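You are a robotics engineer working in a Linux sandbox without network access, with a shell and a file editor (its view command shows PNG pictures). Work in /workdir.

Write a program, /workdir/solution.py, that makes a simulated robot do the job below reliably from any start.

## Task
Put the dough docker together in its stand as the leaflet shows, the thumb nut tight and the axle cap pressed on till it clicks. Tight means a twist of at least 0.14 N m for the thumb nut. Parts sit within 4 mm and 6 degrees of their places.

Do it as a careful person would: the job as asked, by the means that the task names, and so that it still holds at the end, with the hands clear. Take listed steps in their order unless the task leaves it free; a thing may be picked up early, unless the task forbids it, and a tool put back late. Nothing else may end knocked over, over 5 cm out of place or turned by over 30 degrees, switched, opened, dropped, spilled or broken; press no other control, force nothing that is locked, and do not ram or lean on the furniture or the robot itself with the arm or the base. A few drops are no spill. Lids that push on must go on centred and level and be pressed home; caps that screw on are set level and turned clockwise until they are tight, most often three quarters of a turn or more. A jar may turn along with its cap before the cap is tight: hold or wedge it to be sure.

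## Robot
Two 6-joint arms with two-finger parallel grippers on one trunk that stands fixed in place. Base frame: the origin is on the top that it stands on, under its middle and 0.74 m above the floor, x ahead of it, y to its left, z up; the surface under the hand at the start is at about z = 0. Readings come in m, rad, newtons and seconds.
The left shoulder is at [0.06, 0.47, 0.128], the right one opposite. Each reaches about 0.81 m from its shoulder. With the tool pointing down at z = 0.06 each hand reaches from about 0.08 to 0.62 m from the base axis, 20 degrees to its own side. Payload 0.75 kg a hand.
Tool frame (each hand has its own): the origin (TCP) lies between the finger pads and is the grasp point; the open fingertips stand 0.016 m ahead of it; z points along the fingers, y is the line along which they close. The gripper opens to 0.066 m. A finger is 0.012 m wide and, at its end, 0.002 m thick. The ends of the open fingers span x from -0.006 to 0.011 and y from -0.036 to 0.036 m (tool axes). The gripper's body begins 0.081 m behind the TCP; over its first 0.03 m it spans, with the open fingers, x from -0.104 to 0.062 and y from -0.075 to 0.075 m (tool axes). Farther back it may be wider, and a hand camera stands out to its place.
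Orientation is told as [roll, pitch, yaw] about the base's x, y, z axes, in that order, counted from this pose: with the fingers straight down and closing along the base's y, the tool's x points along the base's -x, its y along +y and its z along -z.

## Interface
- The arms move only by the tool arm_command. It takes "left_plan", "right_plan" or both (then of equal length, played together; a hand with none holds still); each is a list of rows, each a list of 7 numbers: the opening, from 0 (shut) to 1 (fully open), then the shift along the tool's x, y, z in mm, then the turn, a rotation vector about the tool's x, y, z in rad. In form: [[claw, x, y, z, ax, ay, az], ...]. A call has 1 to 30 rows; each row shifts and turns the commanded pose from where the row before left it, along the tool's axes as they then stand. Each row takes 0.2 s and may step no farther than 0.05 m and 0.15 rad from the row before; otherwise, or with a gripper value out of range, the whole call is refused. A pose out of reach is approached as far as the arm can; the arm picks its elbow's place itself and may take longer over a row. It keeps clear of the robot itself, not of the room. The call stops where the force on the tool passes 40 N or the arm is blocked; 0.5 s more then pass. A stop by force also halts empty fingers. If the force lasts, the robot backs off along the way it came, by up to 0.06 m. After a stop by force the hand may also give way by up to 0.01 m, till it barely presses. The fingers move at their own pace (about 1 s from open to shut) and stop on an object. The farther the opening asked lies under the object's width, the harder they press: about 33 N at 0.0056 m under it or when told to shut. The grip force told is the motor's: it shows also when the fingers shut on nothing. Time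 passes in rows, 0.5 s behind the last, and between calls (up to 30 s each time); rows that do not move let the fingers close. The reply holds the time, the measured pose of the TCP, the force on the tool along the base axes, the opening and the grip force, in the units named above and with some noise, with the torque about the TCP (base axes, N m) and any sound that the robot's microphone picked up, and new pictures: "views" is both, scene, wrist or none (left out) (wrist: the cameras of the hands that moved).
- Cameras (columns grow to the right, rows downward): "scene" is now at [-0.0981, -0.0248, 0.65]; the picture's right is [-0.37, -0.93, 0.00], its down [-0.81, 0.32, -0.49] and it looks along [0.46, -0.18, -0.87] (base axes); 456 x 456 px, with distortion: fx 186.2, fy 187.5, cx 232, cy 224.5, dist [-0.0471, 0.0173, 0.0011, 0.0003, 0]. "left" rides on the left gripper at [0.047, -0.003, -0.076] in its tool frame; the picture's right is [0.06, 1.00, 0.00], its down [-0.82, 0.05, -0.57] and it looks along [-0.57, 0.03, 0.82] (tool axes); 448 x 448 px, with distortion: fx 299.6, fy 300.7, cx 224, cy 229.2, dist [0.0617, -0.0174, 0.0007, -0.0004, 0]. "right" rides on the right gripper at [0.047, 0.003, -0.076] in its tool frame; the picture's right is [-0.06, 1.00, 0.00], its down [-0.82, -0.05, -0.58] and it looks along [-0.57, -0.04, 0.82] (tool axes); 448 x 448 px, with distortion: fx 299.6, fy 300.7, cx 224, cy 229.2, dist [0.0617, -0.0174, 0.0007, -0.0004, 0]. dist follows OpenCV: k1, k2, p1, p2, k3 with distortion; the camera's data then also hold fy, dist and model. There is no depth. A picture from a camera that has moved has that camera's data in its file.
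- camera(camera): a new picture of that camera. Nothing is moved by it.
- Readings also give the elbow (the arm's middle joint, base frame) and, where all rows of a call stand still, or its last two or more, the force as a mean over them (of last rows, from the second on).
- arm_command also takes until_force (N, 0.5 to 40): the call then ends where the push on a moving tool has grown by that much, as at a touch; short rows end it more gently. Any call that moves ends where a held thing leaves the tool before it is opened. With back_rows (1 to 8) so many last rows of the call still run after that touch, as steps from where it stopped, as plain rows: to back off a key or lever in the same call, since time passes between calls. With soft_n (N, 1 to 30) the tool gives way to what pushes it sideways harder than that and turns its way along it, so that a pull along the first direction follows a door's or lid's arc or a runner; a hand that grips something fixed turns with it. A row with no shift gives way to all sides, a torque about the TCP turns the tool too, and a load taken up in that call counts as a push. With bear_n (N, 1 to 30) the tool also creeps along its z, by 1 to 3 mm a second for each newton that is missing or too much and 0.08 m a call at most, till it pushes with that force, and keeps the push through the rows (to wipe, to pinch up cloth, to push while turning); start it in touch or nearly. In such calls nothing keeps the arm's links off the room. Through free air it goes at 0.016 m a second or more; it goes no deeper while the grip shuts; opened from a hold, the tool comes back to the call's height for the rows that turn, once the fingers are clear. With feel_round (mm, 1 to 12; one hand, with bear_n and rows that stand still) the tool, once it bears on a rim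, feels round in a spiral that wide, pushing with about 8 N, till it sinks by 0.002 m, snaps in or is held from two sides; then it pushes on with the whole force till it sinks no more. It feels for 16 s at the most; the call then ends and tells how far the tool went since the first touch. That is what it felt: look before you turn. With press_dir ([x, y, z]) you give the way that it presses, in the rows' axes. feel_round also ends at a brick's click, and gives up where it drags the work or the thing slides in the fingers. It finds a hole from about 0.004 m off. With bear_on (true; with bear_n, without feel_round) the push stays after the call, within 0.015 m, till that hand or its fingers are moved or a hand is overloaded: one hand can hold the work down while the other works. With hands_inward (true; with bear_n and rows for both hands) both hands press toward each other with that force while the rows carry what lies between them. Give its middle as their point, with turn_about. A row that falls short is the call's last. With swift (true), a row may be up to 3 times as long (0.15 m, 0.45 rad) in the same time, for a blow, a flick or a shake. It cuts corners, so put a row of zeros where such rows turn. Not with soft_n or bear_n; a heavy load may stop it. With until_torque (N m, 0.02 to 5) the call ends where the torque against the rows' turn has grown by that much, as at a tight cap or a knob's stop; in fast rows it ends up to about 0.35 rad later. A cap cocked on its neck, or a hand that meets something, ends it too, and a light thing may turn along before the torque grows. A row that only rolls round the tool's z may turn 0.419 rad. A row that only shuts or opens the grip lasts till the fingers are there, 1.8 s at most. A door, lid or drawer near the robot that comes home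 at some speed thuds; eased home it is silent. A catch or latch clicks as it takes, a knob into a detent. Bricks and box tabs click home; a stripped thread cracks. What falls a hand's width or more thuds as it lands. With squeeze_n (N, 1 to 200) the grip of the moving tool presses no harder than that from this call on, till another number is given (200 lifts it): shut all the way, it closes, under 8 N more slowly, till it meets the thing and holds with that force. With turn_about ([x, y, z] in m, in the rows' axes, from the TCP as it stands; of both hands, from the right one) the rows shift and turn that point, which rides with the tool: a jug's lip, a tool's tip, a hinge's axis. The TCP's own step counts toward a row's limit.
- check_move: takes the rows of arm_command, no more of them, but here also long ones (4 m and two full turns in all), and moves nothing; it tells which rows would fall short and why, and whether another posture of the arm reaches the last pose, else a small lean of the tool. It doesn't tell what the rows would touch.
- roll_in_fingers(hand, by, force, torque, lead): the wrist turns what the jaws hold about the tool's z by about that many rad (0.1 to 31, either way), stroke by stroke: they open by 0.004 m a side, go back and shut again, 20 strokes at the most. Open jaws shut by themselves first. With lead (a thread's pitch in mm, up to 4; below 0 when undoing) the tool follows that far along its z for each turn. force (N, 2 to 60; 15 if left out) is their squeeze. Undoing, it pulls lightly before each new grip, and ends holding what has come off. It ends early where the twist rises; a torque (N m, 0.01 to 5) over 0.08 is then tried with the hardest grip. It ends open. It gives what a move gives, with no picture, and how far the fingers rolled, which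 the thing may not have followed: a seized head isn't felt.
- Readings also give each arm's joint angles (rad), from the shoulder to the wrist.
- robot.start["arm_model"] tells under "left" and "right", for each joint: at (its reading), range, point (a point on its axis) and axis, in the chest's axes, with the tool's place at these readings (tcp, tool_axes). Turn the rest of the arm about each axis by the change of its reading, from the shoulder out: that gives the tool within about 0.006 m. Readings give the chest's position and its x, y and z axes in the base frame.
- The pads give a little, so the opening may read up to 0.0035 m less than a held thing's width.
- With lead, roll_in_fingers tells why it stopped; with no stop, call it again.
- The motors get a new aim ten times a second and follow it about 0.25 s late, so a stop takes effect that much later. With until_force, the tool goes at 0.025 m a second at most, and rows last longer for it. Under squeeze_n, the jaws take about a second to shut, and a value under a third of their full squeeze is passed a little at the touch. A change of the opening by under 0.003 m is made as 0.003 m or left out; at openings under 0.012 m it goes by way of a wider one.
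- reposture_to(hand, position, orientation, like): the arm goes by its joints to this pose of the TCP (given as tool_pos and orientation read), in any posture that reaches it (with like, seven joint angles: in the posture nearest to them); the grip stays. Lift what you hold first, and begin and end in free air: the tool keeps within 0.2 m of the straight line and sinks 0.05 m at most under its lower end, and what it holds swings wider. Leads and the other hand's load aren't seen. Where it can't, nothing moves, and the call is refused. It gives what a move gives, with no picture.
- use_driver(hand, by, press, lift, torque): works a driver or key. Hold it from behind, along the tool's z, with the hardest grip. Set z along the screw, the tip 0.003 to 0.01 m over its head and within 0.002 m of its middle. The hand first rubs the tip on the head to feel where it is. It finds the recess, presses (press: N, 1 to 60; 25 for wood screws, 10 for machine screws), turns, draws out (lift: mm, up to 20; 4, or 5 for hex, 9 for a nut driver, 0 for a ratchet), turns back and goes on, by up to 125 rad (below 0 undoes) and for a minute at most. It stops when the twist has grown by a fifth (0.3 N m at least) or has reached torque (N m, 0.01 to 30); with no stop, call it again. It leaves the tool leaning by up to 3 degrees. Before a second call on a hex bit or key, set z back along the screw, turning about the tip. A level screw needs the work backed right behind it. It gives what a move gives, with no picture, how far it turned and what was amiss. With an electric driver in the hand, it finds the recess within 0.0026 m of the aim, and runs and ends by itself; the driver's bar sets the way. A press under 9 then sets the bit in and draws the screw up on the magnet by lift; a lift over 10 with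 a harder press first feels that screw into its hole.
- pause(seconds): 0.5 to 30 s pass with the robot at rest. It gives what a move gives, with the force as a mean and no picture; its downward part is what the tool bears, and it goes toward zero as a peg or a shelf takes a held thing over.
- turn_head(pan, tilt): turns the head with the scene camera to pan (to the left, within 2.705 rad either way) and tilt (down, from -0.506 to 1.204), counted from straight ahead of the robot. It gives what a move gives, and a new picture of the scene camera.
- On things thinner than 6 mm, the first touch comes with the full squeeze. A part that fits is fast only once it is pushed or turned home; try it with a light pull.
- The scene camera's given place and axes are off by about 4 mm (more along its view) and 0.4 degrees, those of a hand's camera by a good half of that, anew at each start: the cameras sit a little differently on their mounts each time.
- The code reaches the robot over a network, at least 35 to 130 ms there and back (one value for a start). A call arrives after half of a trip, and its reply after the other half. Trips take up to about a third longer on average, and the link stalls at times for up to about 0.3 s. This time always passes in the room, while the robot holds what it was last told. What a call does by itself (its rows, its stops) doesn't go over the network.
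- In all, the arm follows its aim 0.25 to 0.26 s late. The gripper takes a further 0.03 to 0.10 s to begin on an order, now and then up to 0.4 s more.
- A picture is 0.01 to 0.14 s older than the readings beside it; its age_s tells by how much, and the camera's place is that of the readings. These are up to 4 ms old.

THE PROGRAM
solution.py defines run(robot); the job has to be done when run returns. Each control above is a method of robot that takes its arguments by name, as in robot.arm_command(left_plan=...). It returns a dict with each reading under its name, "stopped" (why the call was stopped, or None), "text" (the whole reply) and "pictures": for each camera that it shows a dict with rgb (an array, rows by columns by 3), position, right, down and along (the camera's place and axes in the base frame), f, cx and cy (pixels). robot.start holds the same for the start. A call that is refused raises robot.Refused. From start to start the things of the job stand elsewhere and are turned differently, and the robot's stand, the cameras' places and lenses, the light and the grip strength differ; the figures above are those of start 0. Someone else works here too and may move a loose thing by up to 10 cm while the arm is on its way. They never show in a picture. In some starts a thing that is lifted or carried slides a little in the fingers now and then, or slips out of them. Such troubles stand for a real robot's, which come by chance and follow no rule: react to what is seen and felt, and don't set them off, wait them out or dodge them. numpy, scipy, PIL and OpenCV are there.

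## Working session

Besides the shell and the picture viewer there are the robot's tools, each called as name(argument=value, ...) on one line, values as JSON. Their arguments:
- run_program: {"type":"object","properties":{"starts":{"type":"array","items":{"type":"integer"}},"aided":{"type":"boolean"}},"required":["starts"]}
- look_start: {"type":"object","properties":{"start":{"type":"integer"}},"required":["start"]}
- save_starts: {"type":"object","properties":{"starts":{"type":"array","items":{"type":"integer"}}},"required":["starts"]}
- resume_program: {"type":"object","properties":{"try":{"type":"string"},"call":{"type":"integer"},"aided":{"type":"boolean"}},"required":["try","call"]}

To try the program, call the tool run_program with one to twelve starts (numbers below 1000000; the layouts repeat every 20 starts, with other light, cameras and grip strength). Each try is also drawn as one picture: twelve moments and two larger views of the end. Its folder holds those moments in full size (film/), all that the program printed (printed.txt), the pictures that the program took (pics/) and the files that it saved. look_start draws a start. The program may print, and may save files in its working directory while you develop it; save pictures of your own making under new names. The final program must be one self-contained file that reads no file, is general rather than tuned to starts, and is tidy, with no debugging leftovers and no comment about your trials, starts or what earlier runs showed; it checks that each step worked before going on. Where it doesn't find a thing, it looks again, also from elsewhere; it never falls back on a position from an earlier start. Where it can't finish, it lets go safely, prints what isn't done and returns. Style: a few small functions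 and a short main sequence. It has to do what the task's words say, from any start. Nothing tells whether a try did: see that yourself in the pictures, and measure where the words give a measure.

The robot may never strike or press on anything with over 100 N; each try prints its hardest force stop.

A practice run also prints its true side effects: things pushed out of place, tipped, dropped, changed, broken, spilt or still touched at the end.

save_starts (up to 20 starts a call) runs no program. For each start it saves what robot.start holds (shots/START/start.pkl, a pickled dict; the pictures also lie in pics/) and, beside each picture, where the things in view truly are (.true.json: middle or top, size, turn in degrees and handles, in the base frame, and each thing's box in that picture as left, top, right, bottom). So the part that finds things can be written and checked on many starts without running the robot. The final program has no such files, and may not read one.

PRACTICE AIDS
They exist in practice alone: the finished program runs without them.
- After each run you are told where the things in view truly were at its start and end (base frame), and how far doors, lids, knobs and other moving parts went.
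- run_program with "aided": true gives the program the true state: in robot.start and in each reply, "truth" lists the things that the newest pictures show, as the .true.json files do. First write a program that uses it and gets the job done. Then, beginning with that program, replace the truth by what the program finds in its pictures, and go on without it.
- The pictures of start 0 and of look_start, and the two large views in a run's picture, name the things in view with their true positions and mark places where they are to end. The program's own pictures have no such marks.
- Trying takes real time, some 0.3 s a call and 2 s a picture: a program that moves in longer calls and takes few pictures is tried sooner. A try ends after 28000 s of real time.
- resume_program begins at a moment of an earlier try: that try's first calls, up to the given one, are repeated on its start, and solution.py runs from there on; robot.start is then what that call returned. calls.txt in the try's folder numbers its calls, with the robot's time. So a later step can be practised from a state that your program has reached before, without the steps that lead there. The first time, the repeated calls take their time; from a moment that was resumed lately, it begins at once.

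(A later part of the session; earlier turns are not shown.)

```bash
cd /workdir && cat src/a_base.py src/b_arm.py src/c_view.py
```

```text
"""Puts the dough docker together in its stand.

The hand cameras first survey the board; these pictures also calibrate both arms. Every part is
then found by fitting its outline to the pictures, measured again in the fingers, brought to its
place and checked there. Lengths are in metres, angles in radians.
"""
import cv2
import numpy as np
from scipy.optimize import least_squares, lsq_linear
from scipy.spatial.transform import Rotation

X, Y, Z = np.eye(3)
BOARD_TOP = 0.012


class Failed(Exception):
    """A step did not work."""


# ---------------------------------------------------------------- geometry

def unit(v):
    return v / (np.linalg.norm(v, axis=-1, keepdims=True) + 1e-12)


def norm(v):
    return np.linalg.norm(v, axis=-1)


def turn(v):
    """The rotation matrix of a rotation vector."""
    return cv2.Rodrigues(np.asarray(v, float))[0]


def turn_of(R):
    """The rotation vector of a rotation matrix."""
    return Rotation.from_matrix(R).as_rotvec()


def swing(a, b):
    """The least rotation that takes direction a to direction b."""
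    axis = np.cross(a, b)
    return turn(unit(axis) * np.arctan2(norm(axis), a @ b))


def wrap(angle, period=2 * np.pi):
    return (angle + period / 2) % period - period / 2


def heading(v):
    return np.arctan2(v[1], v[0])


def between(a, b, n):
    return np.asarray(a) + np.linspace(0, 1, n)[:, None] * (np.asarray(b) - a)


def grid(reach, step, first=X, second=Y):
    t = np.arange(-reach, reach + step / 2, step)
    return (t[:, None, None] * first + t[None, :, None] * second).reshape(-1, len(first))


class Pose:
    """A place p with axes R; pose @ other chains poses, pose @ points moves points."""

    def __init__(self, p=(0, 0, 0), R=np.eye(3)):
        self.p, self.R = np.array(p, float), np.array(R, float)

    def __matmul__(self, other):
        if isinstance(other, Pose):
            return Pose(self.p + self.R @ other.p, self.R @ other.R)
        return self.p + np.asarray(other) @ self.R.T

    def __add__(self, shift):
        return Pose(self.p + shift, self.R)

    def inverse(self):
        return Pose(-self.R.T @ self.p, self.R.T)

    def nudged(self, change):
        """Shifted and turned along its own axes by six numbers."""
        return self @ Pose(change[:3], turn(change[3:6]))

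    def toward(self, other, share):
        return Pose(self.p + share * (other.p - self.p), self.R @ turn(share * turn_of(self.R.T @ other.R)))


# ---------------------------------------------------------------- arms

UPPER_ARM, FOREARM, HAND = np.array([0.05955, 0, 0.3]), 0.3, 0.1997
JOINT_LOW = np.array([-3.05, -1.81, 0.25, -3.05, -1.83, -3.05])
JOINT_HIGH = np.array([3.05, 1.22, 3.10, 3.05, 2.19, 3.05])
JOINT_STEP = np.array([0.07, 0.07, 0.09, 0.11, 0.11, 0.13])
FULL_GAP = 0.066


class Arm:
    """One arm. Joint angles are as read; poses are true ones, corrected by the calibration."""

    def __init__(self, robot, name):
        self.robot, self.name = robot, name
        self.side = 1 if name == 'left' else -1
        self.shoulder = np.array([0.06, 0.47 * self.side, 0.128])
        self.error = np.zeros(15)  # joint offsets, shift of the base, shift and turn of the tool
        self.claw = 1.0
        self.way = np.zeros(6)  # the way that each joint last went
        self.read(robot.start)
        camera = self.told.inverse() @ camera_pose(robot.start['pictures'][name])
        self.mount = Pose([0.047, -0.003 * self.side, -0.0755], camera.R)  # the camera in the tool's axes

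    def read(self, reply):
        self.reply = reply
        self.gap = reply[self.name + '_finger_gap']
        R = Rotation.from_euler('xyz', reply[self.name + '_orientation']).as_matrix() * [-1, 1, -1]
        self.told = Pose(reply[self.name + '_tool_pos'], R)
        rough = np.delete(reply[self.name + '_joint angles'], 2) * np.where([1, 0, 0, 1, 0, 1], -self.side, 1)
        fine = self.inverse(self.told, rough)
        self.q = rough if fine is None else fine
        return reply

    def links(self, q):
        """The tool's pose, and each joint's place and axis."""
        R, p, places, axes = np.eye(3), self.shoulder, [], []
        for angle, axis, link in zip(q, (Z, Y, Y, Z, Y, Z), (0 * Z, UPPER_ARM, FOREARM * Z, 0 * Z, 0 * Z, HAND * Z)):
            R = R @ turn(angle * axis)
            places.append(p)
            axes.append(R @ axis)
            p = p + R @ link
        return Pose(p, R), np.array(places), np.array(axes)

    def inverse(self, pose, like=None):
        wrist, upper = pose.p - HAND * pose.R[:, 2] - self.shoulder, norm(UPPER_ARM)
        cos = (wrist @ wrist - upper ** 2 - FOREARM ** 2) / (2 * upper * FOREARM)
        if abs(cos) > 1:
            return None
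        bend, knee = np.arccos(cos), np.arctan2(UPPER_ARM[0], UPPER_ARM[2])
        lean = np.arctan2(norm(wrist[:2]), wrist[2]) - np.arctan2(FOREARM * np.sin(bend), upper + FOREARM * cos)
        M = turn(-(lean + bend) * Y) @ turn(-heading(wrist) * Z) @ pose.R
        q = np.array([heading(wrist), lean - knee, bend + knee,
                      heading(M[:, 2]), np.arccos(np.clip(M[2, 2], -1, 1)), np.arctan2(M[2, 1], -M[2, 0])])
        flipped = np.r_[q[:3], wrap(q[3] + np.pi), -q[4], wrap(q[5] + np.pi)]
        return q if like is None else min(q, flipped, key=lambda option: norm(option - like))

    def pose(self, q=None, error=None):
        q, error = self.q if q is None else q, self.error if error is None else error
        return self.links(q + error[:6])[0].nudged(error[9:]) + error[6:9]

    def joints(self, pose, like=None):
        """The joint angles for a pose, or None where the arm cannot take it."""
        q = self.inverse((pose + -self.error[6:9]) @ Pose().nudged(self.error[9:]).inverse(), like)
        if q is None:
            return None
        q = q - self.error[:6]
        return q if np.all((q > JOINT_LOW) & (q < JOINT_HIGH)) else None

    def downward(self, place, lean=0.0, spin=0.0, sway=0.0):
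        """Axes of a tool that points down at a place, leans away from the shoulder and is spun."""
        return turn(heading(place - self.shoulder) * Z) @ turn((np.pi - lean) * Y) @ turn(sway * X) @ turn(spin * Z)

    def command(self, q, way):
        """The pose to ask for, so that weight and friction leave the joints at q."""
        reach = norm((self.links(q)[1][3] - self.shoulder)[:2])
        sag = np.array([0, 0.048 * reach, 0.005, 0, 0, 0])
        friction = np.array([0.0025, 0.004 + 0.033 * reach, 0.007, 0.0025, 0.0043, 0.0037])
        return self.links(q - sag + way * friction)[0]

    def send(self, rows, **options):
        for start in range(0, len(rows), 30):
            plan = [[self.claw] + [float(v) for v in row] for row in rows[start:start + 30]]
            reply = self.read(self.robot.arm_command(**{self.name + '_plan': plan}, **options))
            if reply['stopped']:
                self.way = np.zeros(6)
                break
        return reply

    def follow(self, path, **options):
        """Goes through a list of joint angles and comes to rest."""
        rows, last, at = [], self.q, self.command(self.q, self.way)
        for q, ahead in zip([self.q] + path, path[:1] + path):
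            moves = np.abs(ahead - last) > 3e-4
            self.way, last = np.where(moves, np.sign(ahead - last), self.way), np.where(moves, q, last)
            goal = self.command(q, self.way)
            angle = turn_of(at.R.T @ goal.R)
            count = int(max(norm(goal.p - at.p) / 0.049, norm(angle) / 0.149)) + 1
            rows += [np.r_[(goal.p - at.p) @ at.R @ turn(angle * i / count) * 1000, angle] / count for i in range(count)]
            at = goal
        return self.send(rows + [np.zeros(6)], **options)

    def arc(self, start, end):
        """Joint angles on the direct way between two postures."""
        return list(between(start, end, int(np.abs((end - start) / JOINT_STEP).max()) + 2)[1:])

    def line(self, goal, step=0.02):
        """Joint angles on the straight way to a pose."""
        start, path = self.pose(), [self.q]
        count = int(max(norm(goal.p - start.p) / step, norm(turn_of(start.R.T @ goal.R)) / 0.1)) + 1
        for i in range(count):
            path.append(self.joints(start.toward(goal, (i + 1) / count), path[-1]))
            if path[-1] is None:
                raise Failed(f'the {self.name} arm cannot reach that far')
        return path[1:]

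    def move(self, goal, step=0.02, **options):
        return self.follow(self.line(goal, step), **options)

    def creep(self, goal, point=0 * Z, step=0.006):
        """A fine move of a point of the tool. The big joints, which have most play, do not turn back."""
        path = self.line(goal, step)
        _, places, axes = self.links(path[-1])
        weight = 1 / np.array([3e-4, 3e-4, 1e-3, 0.01, 0.01, 0.02])
        effect = np.hstack([np.cross(axes, goal @ point - places), axes]).T * weight[:, None]
        way, need = self.way * [1, 1, 1, 0, 0, 0], self.q - path[-1]
        fix = lsq_linear(effect, np.zeros(6), (np.where(way > 0, need, -np.inf), np.where(way < 0, need, np.inf))).x
        if norm(effect @ fix) > 4:
            return self.follow(path)
        return self.follow(list(between(self.q, path[-1] + fix, len(path) + 1)[1:]))

    def grip(self, gap, **options):
        self.claw = float(np.clip(gap / FULL_GAP, 0, 1))
        return self.send([np.zeros(6)] * 2, **options)

    def look(self):
        return View(self.send([np.zeros(6)], views='wrist')['pictures'][self.name], self)


# ---------------------------------------------------------------- pictures

FINGER = np.array([[-18.9, 4.7, -30], [-1.5, -0.2, 16.5], [8.4, 0.1, 17.4], [14.4, 15.8, -15]]) / 1000


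def camera_pose(picture):
    axes = np.array([picture['right'], picture['down'], picture['along']]).T
    return Pose(picture['position'], Rotation.from_matrix(axes).as_matrix())


def finger_corners(gap, side):
    """The outline of a finger as the hand's camera sees it, in the tool's axes."""
    return (FINGER + gap / 2 * Y) * [1, side, 1]


class View:
    """A picture with its camera; `free` marks what the fingers do not hide."""

    def __init__(self, picture, arm=None):
        self.lens = np.array([[picture['f'], 0, picture['cx']], [0, picture['fy'], picture['cy']], [0, 0, 1]])
        self.dist = np.array(picture['dist'], float)
        self.image = cv2.GaussianBlur(np.asarray(picture['rgb'], np.float32), (0, 0), 0.8)
        self.across, self.down = (cv2.Sobel(self.image, -1, i, 1 - i, ksize=1) / 2 for i in (1, 0))
        self.free = np.pad(np.ones(np.array(self.image.shape[:2]) - 6, np.uint8), 3)
        self.picture, self.arm, self.camera = picture, arm, camera_pose(picture)
        if arm:
            self.q, self.gap, self.tool = arm.q, arm.gap, arm.pose()
            self.camera = self.tool @ arm.mount
            for side in (1, -1):
                back, near, far, root = self.tool @ finger_corners(self.gap, side)
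                line = self.project(np.vstack([between(1.6 * back - 0.6 * near, near, 8), between(far, 1.9 * root - 0.9 * far, 8)]))
                edge = 225 + 700 * side
                outline = [np.round(np.vstack([line, [[edge, line[-1, 1]], [edge, 900], [line[0, 0], 900]]])).astype(np.int32)]
                cv2.polylines(cv2.fillPoly(self.free, outline, 0), outline, True, 0, 5)

    def project(self, points, camera=None):
        camera = camera or self.camera
        local = (points - camera.p) @ camera.R
        x, y = (local[..., i] / np.maximum(local[..., 2], 1e-3) for i in (0, 1))
        k1, k2, p1, p2, k3 = self.dist
        r2 = np.minimum(x * x + y * y, 3)
        gain = 1 + r2 * (k1 + r2 * (k2 + r2 * k3))
        bent = np.stack([x * gain + 2 * p1 * x * y + p2 * (r2 + 2 * x * x), y * gain + 2 * p2 * x * y + p1 * (r2 + 2 * y * y)], -1)
        return bent * np.diag(self.lens)[:2] + self.lens[:2, 2]

    def sample(self, image, pixels, how=cv2.INTER_LINEAR):
        flat = np.clip(pixels, -9, 999).astype(np.float32).reshape(-1, pixels.shape[-2], 2)
        return cv2.remap(image, flat, None, how).reshape(pixels.shape[:-1] + image.shape[2:])

    def shows(self, points):
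        return self.sample(self.free, self.project(points), cv2.INTER_NEAREST) > 0

    def colour(self, points):
        return self.sample(self.image, self.project(points))

    def normals(self, points, tangents):
        along = unit(self.project(points + 1e-4 * tangents) - self.project(points))
        return along[:, ::-1] * [-1, 1]

    def contrast(self, pixels, normals, tint, how=cv2.INTER_LINEAR):
        """How fast the colour changes across a line: toward the tint, or any way if that is zero."""
        slope = self.sample(self.across, pixels, how) * normals[..., :1] + self.sample(self.down, pixels, how) * normals[..., 1:]
        return np.where(tint.any(-1), (slope * tint).sum(-1), norm(slope))

    def edges(self, pixels, normals, tint, reach):
        """Offset and strength of the best edge within reach of each pixel."""
        steps = np.arange(-reach - 0.5, reach + 0.6, 0.5)
        power = self.contrast(pixels[:, None] + steps[:, None] * normals[:, None], normals[:, None], tint[:, None], cv2.INTER_CUBIC)
        peak = (power[:, 1:-1] >= power[:, :-2]) & (power[:, 1:-1] > power[:, 2:])
        rows, best = np.arange(len(pixels)), np.argmax(peak * power[:, 1:-1] / (1 + (steps[1:-1] / reach) ** 2), 1)
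        before, top, after = (power[rows, best + i] for i in range(3))
        fine = np.clip(0.25 * (before - after) / np.minimum(before - 2 * top + after, -1e-6), -0.5, 0.5)
        return steps[best + 1] + fine, top * peak[rows, best]


# ---------------------------------------------------------------- fitting outlines
# A shape is a function of the eye's place in the thing's own axes. It gives rows of nine numbers:
# a point of the outline, its direction, and the change of colour toward its right-hand side.

ANY, DARKER = np.zeros(3), -np.ones(3) / 3


def outline(points, tangents, tint=ANY):
    return np.hstack(np.broadcast_arrays(points, tangents, tint))


def edge(a, b, count, tint=ANY):
    return outline(between(a, b, count), unit(np.subtract(b, a)), tint)


def rim(radius, height, count, tint=ANY, span=(0, 2 * np.pi)):
    angle = span[0] + (np.arange(count) + 0.5) * (span[1] - span[0]) / count
    out = np.c_[np.cos(angle), np.sin(angle), 0 * angle]
    return outline(radius * out + height * Z, np.cross(Z, out), tint)


def rod(a, b, radius, eye, count, tint=ANY):
    """The two flanks of a cylinder."""
    a, b = np.array(a, float), np.array(b, float)
    out = radius * unit(np.cross(b - a, eye - a))
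    return np.vstack([edge(a + out, b + out, count, tint), edge(b - out, a - out, count, tint)])


def visible_outline(view, shape, pose):
    rows = shape(pose.inverse() @ view.camera.p)
    rows = rows[view.shows(pose @ rows[:, :3])] if len(rows) else rows
    return rows[:, :3], rows[:, 3:6], rows[:, 6:]


def search(views, shape, pose, shifts):
    """The shifted pose whose outline lies best on the edges of the pictures."""
    score = np.zeros(len(shifts))
    for view in views:
        rows = shape(pose.inverse() @ view.camera.p)
        points = pose @ rows[:, :3]
        power = view.contrast(view.project(points + shifts[:, None]), view.normals(points, rows[:, 3:6] @ pose.R.T), rows[:, 6:])
        score += np.where(view.shows(points + shifts[:, None]), np.tanh(power / 8), 0.15).sum(1)
    return pose + shifts[np.argmax(score)]


def fit(views, shape, pose, doubt, reaches=(4, 3, 2, 1.5)):
    """Refines a pose, within the doubt about its own six ways to move.

    Gives it with the share and the number of outline points that then lie on an edge.
    """
    doubt, change = np.array(doubt, float), np.zeros(6)
    for reach in reaches:
        now, effects, offsets, weights = pose.nudged(change * doubt), [np.zeros((0, 6))], [[]], [[]]
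        for view in views:
            points, tangents, tint = visible_outline(view, shape, now)
            if len(points):
                pixels, normals = view.project(now @ points), view.normals(now @ points, tangents @ now.R.T)
                offset, power = view.edges(pixels, normals, tint, reach)
                moved = np.array([view.project(pose.nudged((change + step) * doubt) @ points) for step in 0.01 * np.eye(6)])
                effects.append(100 * ((moved - pixels) * normals).sum(-1).T)
                offsets.append(offset)
                weights.append(np.clip((power - 1.5) / 6, 0, 1))
        effect, offset, weight, step = np.vstack(effects), np.concatenate(offsets), np.concatenate(weights), np.zeros(6)
        for scale in reach / np.array([1, 2, 3, 3]):
            trust = weight / (1 + ((offset - effect @ step) / scale) ** 2) ** 2
            step = np.linalg.solve(effect.T @ (effect * trust[:, None]) + np.eye(6), effect.T @ (trust * offset) - change)
        change += step
    good = (np.abs(offset - effect @ step) < 0.8) & (weight > 0.15)
    return pose.nudged(change * doubt), good.sum() / max(len(good), 1), good.sum()
```

```bash
cd /workdir && cat src/d_parts.py src/e_calib.py
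```

```text
# ---------------------------------------------------------------- the parts and how to find them

HOLE = 0.0046
RADIUS = {'disc': 0.0179, 'spacer': 0.0107, 'wheel': 0.019, 'nut': 0.0148, 'cap': 0.009}
HEIGHT = {'disc': 0.010, 'spacer': 0.010, 'wheel': 0.012, 'nut': 0.014, 'cap': 0.017}
PIN_REACH, PEG_SEAT = 0.0285, 0.020


def ramp(value, low, high):
    return np.clip((value - low) / (high - low), 0, 1)


def likeness(kind, colours):
    """How much these colours look like a kind of thing, from 0 to 1."""
    r, g, b = np.moveaxis(colours, -1, 0)
    total = r + g + b + 15
    red, yellow, blue = (r - g) / total, (g - b) / total, (b - r) / total
    if kind == 'board':
        return ramp(blue, 0.08, 0.16)
    if kind == 'disc':
        return ramp(red, 0.07, 0.14) * ramp(yellow, 0.05, 0.11)
    if kind == 'nut':
        return ramp(red, 0.2, 0.14) * ramp(yellow, 0.06, 0.12)
    if kind == 'cap':
        return ramp(red, 0.15, 0.28) * ramp(yellow, 0.12, 0.07)
    return ramp(np.abs(blue), 0.18, 0.1) * (ramp(total, 350, 250) if kind == 'spacer' else ramp(total, 250, 480))


def from_above(view, height, middle, reach, step=0.002):
    """The points of a level square, their colours in a picture and which of them it shows."""
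    points = grid(reach, step) + [*middle[:2], height]
    points = points.reshape(-1, round(len(points) ** 0.5), 3)
    return points, view.colour(points), view.shows(points)


def spots(view, kind, height, middle, reach):
    """Places where a patch of this kind's colour and size stands out, the clearest first."""
    points, colours, shown = from_above(view, height, middle, reach + 0.04)
    like, distance = likeness(kind, colours) * shown, norm(grid(0.04, 0.002)).reshape(41, 41)
    outer = (PIN_REACH if kind == 'wheel' else RADIUS[kind]) + 0.003

    def mean(low, high):
        kernel = np.float32((distance >= low) & (distance <= high))
        part = cv2.filter2D(np.float32(shown), -1, kernel / kernel.sum())
        return cv2.filter2D(like, -1, kernel / kernel.sum()) / np.maximum(part, 0.6)

    score = mean(0 if kind == 'cap' else HOLE + 0.001, RADIUS[kind]) - mean(outer, outer + 0.007)
    peaks = (score > 0.35) & (score == cv2.dilate(score, np.ones((13, 13)))) & shown
    peaks &= np.abs(points - middle)[..., :2].max(-1) < reach
    return points[peaks][np.argsort(-score[peaks])]


def ring(kind):
    """The shape of a ring, with the origin in the middle of its top."""
    tint = ANY if kind == 'spacer' else -X
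    return lambda eye: np.vstack([rim(RADIUS[kind], 0, 40, tint), rim(HOLE, 0, 20, [0.8, 0.4, 0])])


def rings_in(view, kind, height, middle, reach, most=8):
    """The tops of the level rings of a kind that a picture shows."""
    found = []
    for spot in spots(view, kind, height, middle, reach)[:most]:
        pose = search([view], ring(kind), Pose(spot), grid(0.009, 0.0008))
        pose, share, count = fit([view], ring(kind), pose, [0.005] * 3 + [0] * 3, (3, 2, 1.5))
        if share > 0.6 and count > 30 and all(norm(pose.p - other) > 0.015 for other in found):
            found.append(pose.p)
    return found


# The frame's own z is its axle, from the middle of the bottom bar; the handle points along its -y.
BAR, HANDLE_HEIGHT, HANDLE_START, HANDLE_END, HANDLE_RADIUS = 0.048, 0.078, 0.068, 0.186, 0.012
WIRE, COLLAR_TOP, TIP = 0.004, 0.018, 0.168
# The stand's origin lies in the middle of its plate's top; its post stands toward its -y.
PLATE, PLATE_TOP = np.array([0.0355, 0.1175, 0]), 0.024
SEAT = Pose([0, 0.075, WIRE])
REDDER = np.array([0.7, -0.35, -0.35])


def stack_top(kinds):
    return COLLAR_TOP + sum(HEIGHT[kind] for kind in kinds)


def on_handle(distance):
    return np.array([0, -distance, HANDLE_HEIGHT])


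def handle(eye):
    rows = [rod(on_handle(HANDLE_START + 0.01), on_handle(HANDLE_END - 0.01), HANDLE_RADIUS - 0.0002, eye, 16, -REDDER)]
    for distance, way, radius in ((HANDLE_START, Y, 0.0085), (HANDLE_END, -Y, 0.009)):
        end = Pose(on_handle(distance), swing(Z, way))
        seen_from = end.inverse() @ eye
        outer = heading(seen_from) + np.pi * (seen_from[2] > 0)
        arc = rim(radius, 0, 8, -REDDER, (outer - 1.1, outer + 1.1))
        rows.append(outline(end @ arc[:, :3], arc[:, 3:6] @ end.R.T * np.sign(seen_from[2]), -REDDER))
    return np.vstack(rows)


def frame_shape(eye):
    wires = ((0.025 * Z, (TIP - 0.005) * Z, 20), (-0.006 * Y, (0.006 - BAR) * Y, 6),
             (0.006 * Z - BAR * Y, on_handle(BAR) - 0.006 * Z, 10))
    return np.vstack([handle(eye)] + [rod(a, b, WIRE - 0.0005, eye, count, [-0.7, 0, 0.7]) for a, b, count in wires])


def stand_shape(eye):
    corners = PLATE * [[1, -1, 0], [1, 1, 0], [-1, 1, 0], [-1, -1, 0]]
    rows = [edge(0.95 * a + 0.05 * b, 0.05 * a + 0.95 * b, 16, -X) for a, b in zip(corners, corners[1:])]
    for side in (1, -1):
        x, y = 0.0104 * side, 0.0508 + 0.0347 * side
        wall, stop = 0.0138 * ((eye[0] - x) * side < 0), 0.0074 * ((eye[1] - y) * side < 0)
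        rows.append(edge([x, 0.0508 - 0.029 * side, wall], [x, 0.0508 + 0.029 * side, wall], 10, -DARKER))
        rows.append(edge([0.004 * side, y, stop], [-0.004 * side, y, stop], 6, -DARKER))
    post = np.array([[x, y, 0] for x in (0.0186, -0.0186) for y in (-0.1025, -0.0895)])
    angles = wrap(np.array([heading(corner - eye) for corner in post]) - heading(post.mean(0) - eye))
    rows += [edge(corner + 0.01 * Z, corner + 0.085 * Z, 12) for corner in post[[np.argmin(angles), np.argmax(angles)]]]
    return np.vstack(rows)


def oblong_in(view, kind, height, middle, reach, size):
    """A level pose, its y along the length, for the patch of a kind's colour that is nearest a size."""
    points, colours, shown = from_above(view, height, middle, reach)
    mask = cv2.morphologyEx(np.uint8(likeness(kind, colours) * shown > 0.5), cv2.MORPH_OPEN, np.ones((5, 5)))
    count, labels = cv2.connectedComponents(mask)
    boxes = [cv2.minAreaRect(np.float32(points[labels == i][:, :2])) for i in range(1, count)]
    boxes = [box for box in boxes if np.all(np.abs(np.sort(box[1]) - size) < 0.012 + 0.1 * np.array(size))]
    if not boxes:
        return None
    centre, sides, angle = min(boxes, key=lambda box: norm(np.sort(box[1]) - size))
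    return Pose([*centre, height], turn(np.radians(angle + 90 * (sides[0] > sides[1])) * Z))


def best_fit(views, shape, guesses, doubt, reach=0.008):
    """The guess that fits best once it is refined, and the share of its outline that is seen."""
    fits = [fit(views, shape, search(views, shape, guess, grid(reach, 0.002)), doubt, (6, 4, 3, 2, 1.5)) for guess in guesses]
    pose, share, count = max(fits, key=lambda result: result[1] * min(result[2], 60), default=(None, 0, 0))
    return pose, share * (count > 40)


def stand_in(views, board):
    guesses = [oblong_in(view, 'wheel', PLATE_TOP, board.p, 0.32, (0.072, 0.22)) for view in views]
    guesses = [guess.nudged([0, 0, 0, 0, 0, way]) for guess in guesses if guess for way in (0, np.pi)]
    pose, share = best_fit(views, stand_shape, guesses[:6], [0.004, 0.004, 0.0005, 0, 0, 0.04], 0.016)
    return pose if share > 0.55 else None


def lying_frame_in(views, board):
    middle = Pose(-on_handle((HANDLE_START + HANDLE_END) / 2))
    guesses = [oblong_in(view, 'cap', BOARD_TOP + HANDLE_RADIUS, board.p, 0.32, (0.024, 0.118)) for view in views]
    guesses = [guess.nudged([0, 0, 0, 0, 0, way]).nudged([0, 0, 0, 0, face, 0]) @ middle
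               for guess in guesses if guess for way in (0, np.pi) for face in (np.pi / 2, -np.pi / 2)]
    pose, share = best_fit(views, frame_shape, guesses[:8], [0.0002, 0.004, 0.004, 0.04, 0.002, 0.002])
    return pose if share > 0.5 else None


# ---------------------------------------------------------------- calibration

ERROR_SIZE = np.r_[0.015, 0.01, 0.01, 0.05, 0.05, 0.05, 0.006, 0.004, 0.002, [0.001] * 3, [0.004] * 3]


def find_camera(arm, view):
    """Finds how the camera sits on the gripper, from the outline of the open fingers."""
    def fingers(eye):
        rows = []
        for side in (1, -1):
            corners = finger_corners(view.gap, side)[::-side]
            rows += [edge(0.9 * a + 0.1 * b, 0.1 * a + 0.9 * b, 12 if norm(a - b) < 0.02 else 32, -DARKER)
                     for a, b in zip(corners, corners[1:])]
        return np.vstack(rows)

    bare = View(view.picture)
    bare.camera = arm.mount
    shifts = np.vstack([grid(0.008, 0.0007) + z * Z for z in np.arange(-0.006, 0.007, 0.002)])
    pose, share, _ = fit([bare], fingers, search([bare], fingers, Pose(), shifts), [0.003] * 3 + [0.004] * 3, (5, 3, 2, 1.5))
    if share > 0.6:
        arm.mount = pose.inverse() @ arm.mount
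    return share > 0.6


class Survey:
    """The rings on their pegs serve as marks from which the errors of both arms are worked out."""

    def __init__(self, arms):
        self.arms, self.kinds, self.marks, self.sights = arms, [], np.zeros((0, 3)), []

    def match(self, kind, place, within):
        gaps = np.where(np.array(self.kinds, str) == kind, norm((self.marks - place)[:, :2]), 1)
        return int(np.argmin(gaps)) if np.any(gaps < within) else None

    def add(self, view, board):
        seen = []
        for kind in ('wheel', 'disc', 'spacer'):
            top, eye = PEG_SEAT + HEIGHT[kind], view.camera.p
            for place in rings_in(view, kind, top, board.p, 0.34):
                place = eye + (place - eye) * (top - eye[2]) / (place[2] - eye[2])
                if norm(place - eye) < 0.42 and on_board(board, place, 0.02):
                    seen.append((kind, place))
        shifts = [0 * Z] + [mark - place for _, place in seen for mark in self.marks if norm(mark - place) < 0.045]
        shift = max(shifts, key=lambda s: sum(self.match(k, p + s, 0.015) is not None for k, p in seen) - 20 * norm(s))
        marks = []
        for kind, place in seen:
            if self.match(kind, place + shift, 0.025) is None:
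                self.kinds.append(kind)
                self.marks = np.vstack([self.marks, place + shift])
            marks.append(self.match(kind, place + shift, 0.025))
        if seen:
            self.sights.append((view, marks, view.project(np.array([place for _, place in seen]))))
            self.adjust()

    def adjust(self, rounds=5):
        tops, cameras = PEG_SEAT + np.array([HEIGHT[kind] for kind in self.kinds]), {}

        def camera(view, error):
            key = id(view), error.tobytes()
            if key not in cameras:
                cameras[key] = view.arm.pose(view.q, error * ERROR_SIZE) @ view.arm.mount
            return cameras[key]

        def misfit(x):
            errors, marks = dict(zip(self.arms, x[:30].reshape(2, 15))), x[30:].reshape(-1, 3) / 100
            off = [view.project(marks[which], camera(view, errors[view.arm])) - pixels for view, which, pixels in self.sights]
            off = np.r_[np.concatenate(off).ravel() / 0.3, (marks[:, 2] - tops) / 0.0003]
            return np.r_[x[:30], off / (1 + (off / 3) ** 2) ** 0.25]

        start = np.concatenate([arm.error / ERROR_SIZE for arm in self.arms] + [self.marks.ravel() * 100])
        result = least_squares(misfit, start, max_nfev=rounds)
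        self.marks, self.spread = result.x[30:].reshape(-1, 3) / 100, 0.3 * np.median(np.abs(result.fun[30:]))
        for arm, error in zip(self.arms, result.x[:30].reshape(2, 15)):
            arm.error = error * ERROR_SIZE


BOARD_SIZE = np.array([0.32, 0.62])


def on_board(board, place, margin=0.0):
    return np.all(np.abs(board.inverse() @ place)[..., :2] < BOARD_SIZE / 2 + margin, -1)


def board_in(view):
    """The blue board in a picture of the scene camera, its x pointing away from the robot."""
    points, colours, _ = from_above(view, BOARD_TOP, 0.3 * X, 0.6, 0.003)
    count, labels, stats, _ = cv2.connectedComponentsWithStats(np.uint8(likeness('board', colours) * (colours[..., 2] > 60) > 0.8))
    if count < 2:
        return None
    patch = points[labels == 1 + np.argmax(stats[1:, cv2.CC_STAT_AREA])]
    middle, size, angle = cv2.minAreaRect(np.float32(patch[:, :2]))
    if np.abs(np.sort(size) - BOARD_SIZE).max() > 0.04:
        return None
    return Pose([*middle, BOARD_TOP], turn(wrap(np.radians(angle + 90 * (size[0] > size[1])), np.pi) * Z))
```

```bash
cd /workdir && cat src/f_room.py src/g_job.py dev/mk.sh dev/log.py dev/data.py; cat tmp/plan.py
```

```text
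# ---------------------------------------------------------------- keeping clear

BODY = np.array([[[-0.04, -0.075, -0.135], [0.062, 0.075, -0.081]], [[-0.104, -0.035, -0.14], [0, 0.035, -0.081]]])
FINGER_BOXES = np.array([[[-0.005, 0, 0.005], [0.011, 0.005, 0.017]], [[-0.013, 0, -0.015], [0.014, 0.015, 0.005]],
                         [[-0.025, 0, -0.045], [0.02, 0.026, -0.015]], [[-0.035, 0, -0.081], [0.025, 0.04, -0.045]]])
LOAD = np.array([[[-0.025, -0.03, -0.005], [0.03, 0.03, 0.025]]])


def balls(points, radius):
    points = np.atleast_2d(points)
    return np.c_[points, np.full(len(points), radius)]


def clearance(arm, q, things, gap=FULL_GAP, load=False):
    """The least room between an arm and a set of balls, or between its gripper's body and the board."""
    tool, places = arm.pose(q), arm.links(q)[1]
    finger = FINGER_BOXES + gap / 2 * Y
    boxes = np.vstack([BODY, finger, np.sort(finger * [1, -1, 1], axis=1)] + [LOAD] * load)
    local = (tool.inverse() @ things[:, :3])[:, None]
    room = [(norm(local - np.clip(local, boxes[:, 0], boxes[:, 1])).min(1) - things[:, 3]).min()]
    for a, b in ((places[2], places[3]), (places[3], tool @ (-0.14 * Z))):
        along = np.clip((things[:, :3] - a) @ (b - a) / norm(b - a) ** 2, 0, 1)
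        room.append((norm(things[:, :3] - a - along[:, None] * (b - a)) - things[:, 3]).min() - 0.035)
    room.append(tool.p[2] + np.min((boxes if load else BODY) * tool.R[2], axis=1).sum(1).min() - BOARD_TOP)
    return min(room)


def arm_balls(arm):
    tool, places = arm.pose(), arm.links(arm.q)[1]
    return np.vstack([balls(between(places[2], places[3], 10), 0.04), balls(between(places[3], tool @ (-0.05 * Z), 6), 0.04),
                      balls(tool @ np.array([[-0.07, 0, -0.11], [0.02, 0.04, -0.11], [0.02, -0.04, -0.11]]), 0.045),
                      balls(tool @ between(-arm.gap / 2 * Y, arm.gap / 2 * Y, 3), 0.02)])


def pole_balls():
    return np.vstack([balls(between(0 * Z, 0.04 * Z, 3), 0.048), balls(between(0.08 * Z, [-0.08, 0, 0.6], 25), 0.034)])


def leaflet_balls(board):
    """The leaflet leans back from a line behind the board."""
    foot, slope = np.array([BOARD_SIZE[0] / 2 + 0.04, 0, -BOARD_TOP]), np.array([0.14, 0, 0.265])
    sheet = [between(foot + share * slope - 0.205 * Y, foot + share * slope + 0.205 * Y, 28) for share in np.linspace(0, 1, 20)]
    return balls(board @ np.vstack(sheet), 0.01)


def stand_balls(stand):
    post = [between([x, -0.096, 0], [x, -0.096, 0.086], 10) for x in (-0.012, 0, 0.012)]
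    plate = [between([x, -0.11, -0.008], [x, 0.11, -0.008], 18) for x in np.linspace(-0.028, 0.028, 5)]
    return balls(stand @ np.vstack(post + plate + [between([0, 0.02, 0.006], [0, 0.08, 0.006], 6)]), 0.009)


def frame_balls(frame):
    corners = [TIP * Z, 0 * Z, -BAR * Y, on_handle(BAR), on_handle(HANDLE_START)]
    wire = np.vstack([between(a, b, 14) for a, b in zip(corners, corners[1:])])
    return np.vstack([balls(frame @ wire, WIRE), balls(frame @ between(on_handle(HANDLE_START + 0.01), on_handle(HANDLE_END - 0.01), 10), HANDLE_RADIUS)])


def part_balls(kind, top):
    size, height = PIN_REACH if kind == 'wheel' else RADIUS[kind], HEIGHT[kind] / 2
    return balls(top + rim(size - height, -height, 10)[:, :3], height)


# ---------------------------------------------------------------- the work place

# Survey views: the point looked at on the board (y toward the arm's side), the hand's height, lean, spin and sway.
SURVEY = [(-0.04, 0.22, 0.21, 0.2, 0.0, 0.0), (-0.04, 0.22, 0.17, 0.0, 1.3, 0.25), (-0.04, 0.22, 0.16, 0.45, 2.6, -0.2),
          (-0.04, 0.22, 0.19, -0.1, -1.3, -0.2), (-0.04, 0.22, 0.16, 0.5, -2.6, 0.2), (0.03, 0.22, 0.16, -0.2, 0.3, 0.0),
          (-0.06, 0.1, 0.22, 0.4, -2.7, 0.0), (-0.05, -0.08, 0.21, 0.3, 0.0, 0.0), (0.04, 0.0, 0.19, 0.25, 1.0, 0.0),
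          (-0.07, 0.0, 0.2, 0.4, 2.7, 0.0)]


class Bench:
    """The two arms and what is known of the things in front of them."""

    def __init__(self, robot):
        self.robot = robot
        self.arms = self.left, self.right = Arm(robot, 'left'), Arm(robot, 'right')
        self.board = self.stand = self.frame = None
        self.loose = []  # kind and place of the top of each part that lies about
        self.stack = []  # the kinds that are on the axle

    def obstacles(self, arm, without=None):
        found = [pole_balls(), arm_balls(self.right if arm is self.left else self.left)]
        if self.board:
            found.append(leaflet_balls(self.board))
        if self.stand:
            found.append(stand_balls(self.stand))
        if self.frame and without != 'frame':
            found.append(frame_balls(self.frame))
            found += [part_balls(kind, self.frame @ (stack_top(self.stack[:i + 1]) * Z)) for i, kind in enumerate(self.stack)]
        found += [part_balls(kind, top) for kind, top in self.loose if top is not without]
        return np.vstack(found)

    def travel(self, arm, goal, without=None):
        """Takes a hand through free air, on the lowest way that keeps clear."""
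        things, start, end = self.obstacles(arm, without), arm.pose(), arm.joints(goal)
        if end is None:
            raise Failed(f'the {arm.name} arm cannot reach that far')
        best = None
        for height in (0, 0.12, 0.18, 0.24, 0.28):
            stops = [arm.joints(pose + max(0, height - pose.p[2]) * Z, like) for pose, like in ((start, arm.q), (goal, end))]
            stops = [arm.q] + [q for q in stops if q is not None] + [end]
            path = [q for a, b in zip(stops, stops[1:]) if norm(a - b) > 1e-3 for q in arm.arc(a, b)] or [end]
            room = [min(clearance(arm, q, things, load=True), 0.03) for q in [arm.q] + path]
            lack = min(room[0], room[-1]) - min(room)
            if best is None or lack < best[0]:
                best = lack, path
            if lack < 0.003:
                break
        if arm.follow(best[1])['stopped']:
            raise Failed(f'the {arm.name} arm was stopped on its way')

    def park(self, arm):
        place = np.array([0.26, 0.4 * arm.side, 0.25])
        self.travel(arm, Pose(place, arm.downward(place)))

    def look_at(self, arm, target, height, lean=0.2, spin=0.0, sway=0.0):
        """A picture of a point, or None if the hand cannot get there."""
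        R = arm.downward(target, lean, spin, sway)
        sight, lens = R @ [-0.3, 0, 0.95], R @ arm.mount.p
        goal = Pose(target - lens + sight * (height - target[2] + lens[2]) / sight[2], R)
        q = arm.joints(goal)
        if q is None or clearance(arm, q, self.obstacles(arm)) < 0.025:
            return None
        self.travel(arm, goal)
        return arm.look()

    def find_board(self):
        for pan, tilt in ((-0.1, 1.1), (0.3, 0.9), (-0.5, 0.9), (0.0, 0.7)):
            self.board = board_in(View(self.robot.turn_head(pan=pan, tilt=tilt)['pictures']['scene']))
            if self.board:
                return
        raise Failed('the board is not to be seen')

    def survey(self):
        """Calibrates the arms and finds the stand, the frame and the rings."""
        for arm in self.arms:
            self.park(arm)
        self.find_board()
        survey, views = Survey(self.arms), []
        for arm in self.arms:
            known = False
            for x, y, height, lean, spin, sway in SURVEY:
                view = self.look_at(arm, self.board @ [x, y * arm.side, 0.02], height, lean, -spin * arm.side, -sway * arm.side)
                if view and not known:
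                    known = find_camera(arm, view)
                    view = View(view.picture, arm)
                if view and known:
                    views.append(view)
                    survey.add(view, self.board)
            self.park(arm)
        survey.adjust(30)
        for view in views:
            view.camera = view.arm.pose(view.q) @ view.arm.mount
        self.loose = [(kind, mark) for i, (kind, mark) in enumerate(zip(survey.kinds, survey.marks))
                      if sum(i in marks for _, marks, _ in survey.sights) > 1]
        views = [view for view in views if norm((view.camera.p - self.board.p)[:2]) < 0.22]
        self.stand, self.frame = stand_in(views, self.board), lying_frame_in(views, self.board)
        return survey

#!/bin/bash
# mk.sh [extra files]: builds solution.py and dev/S.py
cd /workdir; cat src/*.py > dev/S.py; cat src/*.py "$@" > solution.py; python3 -c "import ast;ast.parse(open('solution.py').read())" && wc -l solution.py

import pickle, traceback
np.set_printoptions(precision=4, suppress=True, linewidth=200)
class Spy:
    def __init__(s, robot):
        s._r = robot; s.start = robot.start; s.Refused = robot.Refused; s.log = [('start', {}, robot.start)]
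    def __getattr__(s, name):
        def f(**k):
            r = getattr(s._r, name)(**k); s.log.append((name, k, r))
            if r.get('stopped'): print('  [%d] stopped:' % (len(s.log) - 1), r['stopped'][:160])
            return r
        return f
    def save(s, extra=None): pickle.dump((s.log, extra), open('log.pkl', 'wb'))
import sys; sys.path.insert(0,'/workdir/dev')
from S import *
import S, pickle, glob
np.set_printoptions(precision=4, suppress=True, linewidth=200)
def load(run):
    log,extra=pickle.load(open(f'/workdir/runs/{run}/log.pkl','rb')); return log,extra
class Fake:
    def __init__(s,log): s.start=log[0][2]
def truth(log,upto=None):
    T={}
    for n,k,r in log[:upto]:
        for t in r.get('truth',[]): T[(t['name'],)+(tuple(t['centre'][:2]) if t['name'] in('spacer','end disc','pin wheel') else ())]=t
    return list(T.values())
def show(v,k=1,gamma=.7):
    im=((np.clip(v.image,0,255)/255)**gamma*255).astype(np.uint8)
    return cv2.resize(im,None,fx=k,fy=k,interpolation=cv2.INTER_CUBIC)
def sheet(ims,path,cols=None):
    cols=cols or max(1,min(len(ims),1900//ims[0].shape[1])); ims=[cv2.resize(np.ascontiguousarray(i),ims[0].shape[1::-1]) for i in ims]
    ims=ims+[ims[0]*0]*(-len(ims)%cols)
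    cv2.imwrite(path,np.vstack([np.hstack(ims[i:i+cols]) for i in range(0,len(ims),cols)])[...,::-1])
def overlay(v,items,size=380,margin=12,centre=None,half=None,label='',gamma=.7,raw=None,dots=True):
    """items: (shape,pose) pairs; crops round them"""
    P=[]
    for shape,pose in items:
        p,t,tint=visible_outline(v,shape,pose)
        if len(p):
            uv=v.project(pose@p); off,pw=v.edges(uv,v.normals(pose@p,t@pose.R.T),tint,1.5); P.append(np.c_[uv,(np.abs(off)<.8)&(pw>2.4)])
    P=np.vstack(P) if P else np.zeros((0,3))
    if centre is None:
        centre=(P[:,:2].min(0)+P[:,:2].max(0))/2 if len(P) else np.array([224,224.])
    if half is None: half=np.ptp(P[:,:2],axis=0).max()/2+margin if len(P) else 224
    k=size/2/half; A=np.array([[-k,0,size/2+k*centre[0]],[0,-k,size/2+k*centre[1]]])
    if not v.arm: A=np.array([[k,0,size/2-k*centre[0]],[0,k,size/2-k*centre[1]]])
    im=cv2.warpAffine(((np.clip(v.raw if hasattr(v,'raw') else v.image,0,255)/255)**gamma*255).astype(np.uint8),A,(size,size),flags=cv2.INTER_CUBIC)
    if dots:
        for u,w,g in P: cv2.circle(im,tuple(int(round(x*8)) for x in A@[u,w,1]),9,(0,255,0) if g else (255,0,255),-1,cv2.LINE_AA,3)
    cv2.putText(im,str(label),(3,12),0,.42,(255,255,0))
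    return im
def views_of(log,arms=None,lo=0,hi=None):
    arms=arms or {h:Arm(Fake(log),h) for h in ('left','right')}
    for i,(n,k,r) in list(enumerate(log))[lo:hi]:
        for h,a in arms.items():
            if h+'_tool_pos' in r: a.read(r)
            if i and h in r.get('pictures',{}):
                v=View(r['pictures'][h],a); v.raw=r['pictures'][h]['rgb']; v.i=i; yield v
def calibrated(run):
    log,_=load(run); cal,marks,kinds,board=pickle.load(open('/workdir/tmp/cal2.pkl','rb'))[run]
    arms={h:Arm(Fake(log),h) for h in ('left','right')}
    for h,a in arms.items(): a.error,a.mount=cal[h]
    return log,list(views_of(log,arms)),marks,kinds,board
KIND={'end disc':'disc','spacer':'spacer','pin wheel':'wheel'}
def true_views(run):
    """views with cameras calibrated against the true ring places"""
    log,V,marks,kinds,board=calibrated(run)
    T=[(KIND[t['name']],np.r_[t['centre'][:2],t['foot_top_z'][1]]) for t in truth(log) if t['name'] in KIND]
    obs=[]
    for v in V:
        for k,m in zip(kinds[:11],marks[:11]):
            if norm(m-v.camera.p)<.4 and v.shows(m[None])[0]:
                p,s,c=fit([v],ring(k),Pose(m),[.005]*3+[0]*3,(3,2,1.5))
                P=min((t[1] for t in T),key=lambda t:norm(t-m))
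                if s>.6 and c>30 and norm(P-m)<.015: obs.append((v,P,v.project(p.p)))
    for a in {v.arm for v in V}:
        O=[o for o in obs if o[0].arm is a]; W=[v for v in V if v.arm is a]
        def res(x):
            cam={v:a.pose(v.q,x*ERROR_SIZE)@a.mount for v in W}
            return np.r_[x,np.concatenate([v.project(P,cam[v])-uv for v,P,uv in O])/.3]
        a.error=least_squares(res,a.error/ERROR_SIZE,loss='soft_l1',f_scale=3).x*ERROR_SIZE
    return log,list(views_of(log,{v.arm.name:v.arm for v in V}))
def fit_dims(items,make,d,free,reaches=(4,3,2,1.5,1.5)):
    """items: (view,pose); make(d)->shape ; d dict"""
    d=dict(d)
    for reach in reaches:
        J=[];E=[];W=[]
        for v,pose in items:
            eye=pose.inverse()@v.camera.p; rows=make(d)(eye)
            if not len(rows): continue
            ok=v.shows(pose@rows[:,:3])&(norm(rows[:,:3]-eye)<.33)
            if not ok.any(): continue
            P=pose@rows[ok,:3]; uv=v.project(P); n=v.normals(P,rows[ok,3:6]@pose.R.T); off,pw=v.edges(uv,n,rows[ok,6:],reach)
            cols=[]
            for k in free:
                r2=make({**d,k:d[k]+1e-6})(eye)
                cols.append(((v.project(pose@r2[ok,:3])-uv)*n).sum(1)*1e3 if len(r2)==len(rows) else off*0)
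            J.append(np.array(cols).T);E.append(off);W.append(np.clip((pw-1.5)/6,0,1))
        J,E,W=np.vstack(J),np.concatenate(E),np.concatenate(W); st=np.zeros(len(free))
        for sc in reach/np.array([1,2,3,3]):
            w=W/(1+((E-J@st)/sc)**2)**2; st=np.linalg.solve(J.T@(J*w[:,None])+np.eye(len(free))*.5,J.T@(w*E))
        for k,s in zip(free,st): d[k]+=s/1000
    print({k:round(float(d[k])*1000,2) for k in free},'good',((np.abs(E-J@st)<.8)&(W>.15)).mean().round(2))
    return d
import sys,time; sys.path.insert(0,'/workdir/dev')
from data import *
log,_=load('009_start9'); b=Bench(Fake(log))
for off in ((0,0,0),(.05,-.05,0),(.05,0,0)):
    off=np.array(off); b.board=Pose(off+[.255,-.05,.012]); b.stand=Pose(off+[.17,-.08,.024]); lying=Pose(off+[.237,.035,.024],turn(Y*np.pi/2))
    b.loose=[('spacer',off+[.135,-.255,.03]),('spacer',off+[.195,-.255,.03]),('disc',off+[.26,-.25,.03])]
    a=b.right; things=b.obstacles(a,'frame'); out=[]
    for flip in (0,np.pi):
      for roll in (0,.17,.35):
        for lean in np.arange(0,1,.1):
          for s in (.085,.1,.115):
            g=Pose(on_handle(s),turn(-Y*np.pi/2)@turn(roll*Y)@turn(lean*X)@turn(np.pi*Y)@turn((np.pi/2+flip)*Z))@Pose([-.003,0,-.008])
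            poses=[lying@g,b.stand@SEAT@g,b.stand@SEAT@g@Pose(-.035*Z),(b.stand@SEAT+.06*Z)@g]
            qs=[a.joints(p) for p in poses]
            if any(q is None for q in qs): continue
            c=[clearance(a,q,things,.04) for q in qs]
            out.append((round(min(c),3),round(flip,1),roll,round(lean,1),s,np.round(c,3),qs[0].round(1),qs[1].round(1)))
    out.sort(key=lambda o:-o[0]); print(off)
    for o in out[:5]+[o for o in out if o[2]==0][:3]: print(*o)
```

```bash
cd /workdir && ls start0/pics runs runs/009_start9 runs/009_start9/film | head -80; cat dev/mont.py; cat dev/e6.py; tail -5 runs/009_start9/printed.txt
```

```text
runs:
002_start1
003_start1
004_start8
005_start1
005_start2
006_start1
006_start3
006_start8
007_start0
008_start1
009_start10
009_start12
009_start13
009_start14
009_start23
009_start28
009_start6
009_start9

runs/009_start9:
calls.txt
film
film.png
log.pkl
pics
printed.txt
solution.py

runs/009_start9/film:
00_0s.png
01_13s.png
02_25s.png
03_38s.png
04_54s.png
05_67s.png
06_79s.png
07_101s.png
08_116s.png
09_134s.png
10_149s.png
11_150s.png

start0/pics:
000_left.json
000_left.png
000_right.json
000_right.png
000_scene.json
000_scene.png
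import sys
from PIL import Image, ImageDraw
# usage: mont.py out cols scale rot files...
out,cols,scale,rot=sys.argv[1],int(sys.argv[2]),float(sys.argv[3]),int(sys.argv[4])
fs=sys.argv[5:]
S=int(448*scale)
W=Image.new('RGB',(cols*S,((len(fs)+cols-1)//cols)*S))
for i,f in enumerate(fs):
    im=Image.open(f).convert('RGB')
    if rot and 'scene' not in f: im=im.rotate(rot)
    im=im.resize((S,S),Image.LANCZOS)
    ImageDraw.Draw(im).text((3,3),f.split('/')[-1],fill=(255,255,0))
    W.paste(im,((i%cols)*S,(i//cols)*S))
W.save(out)
def run(robot):
    robot = Spy(robot)
    a = Arm(robot, 'right')
    p = np.array([0.2, -0.1, 0.28]); g = Pose(p, a.downward(p, 0.0, 0))
    for mode in range(4):
        a.follow(a.arc(a.q, a.joints(g + 0.02 * Z))); a.move(g)
        for i in range(20):
            if mode < 2: a.send([[0, 0, 2, 0, 0, 0]])
            if mode == 2: a.send([[0, 0, .5, 0, 0, 0]] * 4 + [[0] * 6] * 4)
            if mode == 3: a.send([[0, 0, 2, 0, 0, 0]], until_force=20)
    for i in range(10): a.send([[0] * 6])
    robot.save()
board 0.258 -0.05 0.325 0.625 0.5
```

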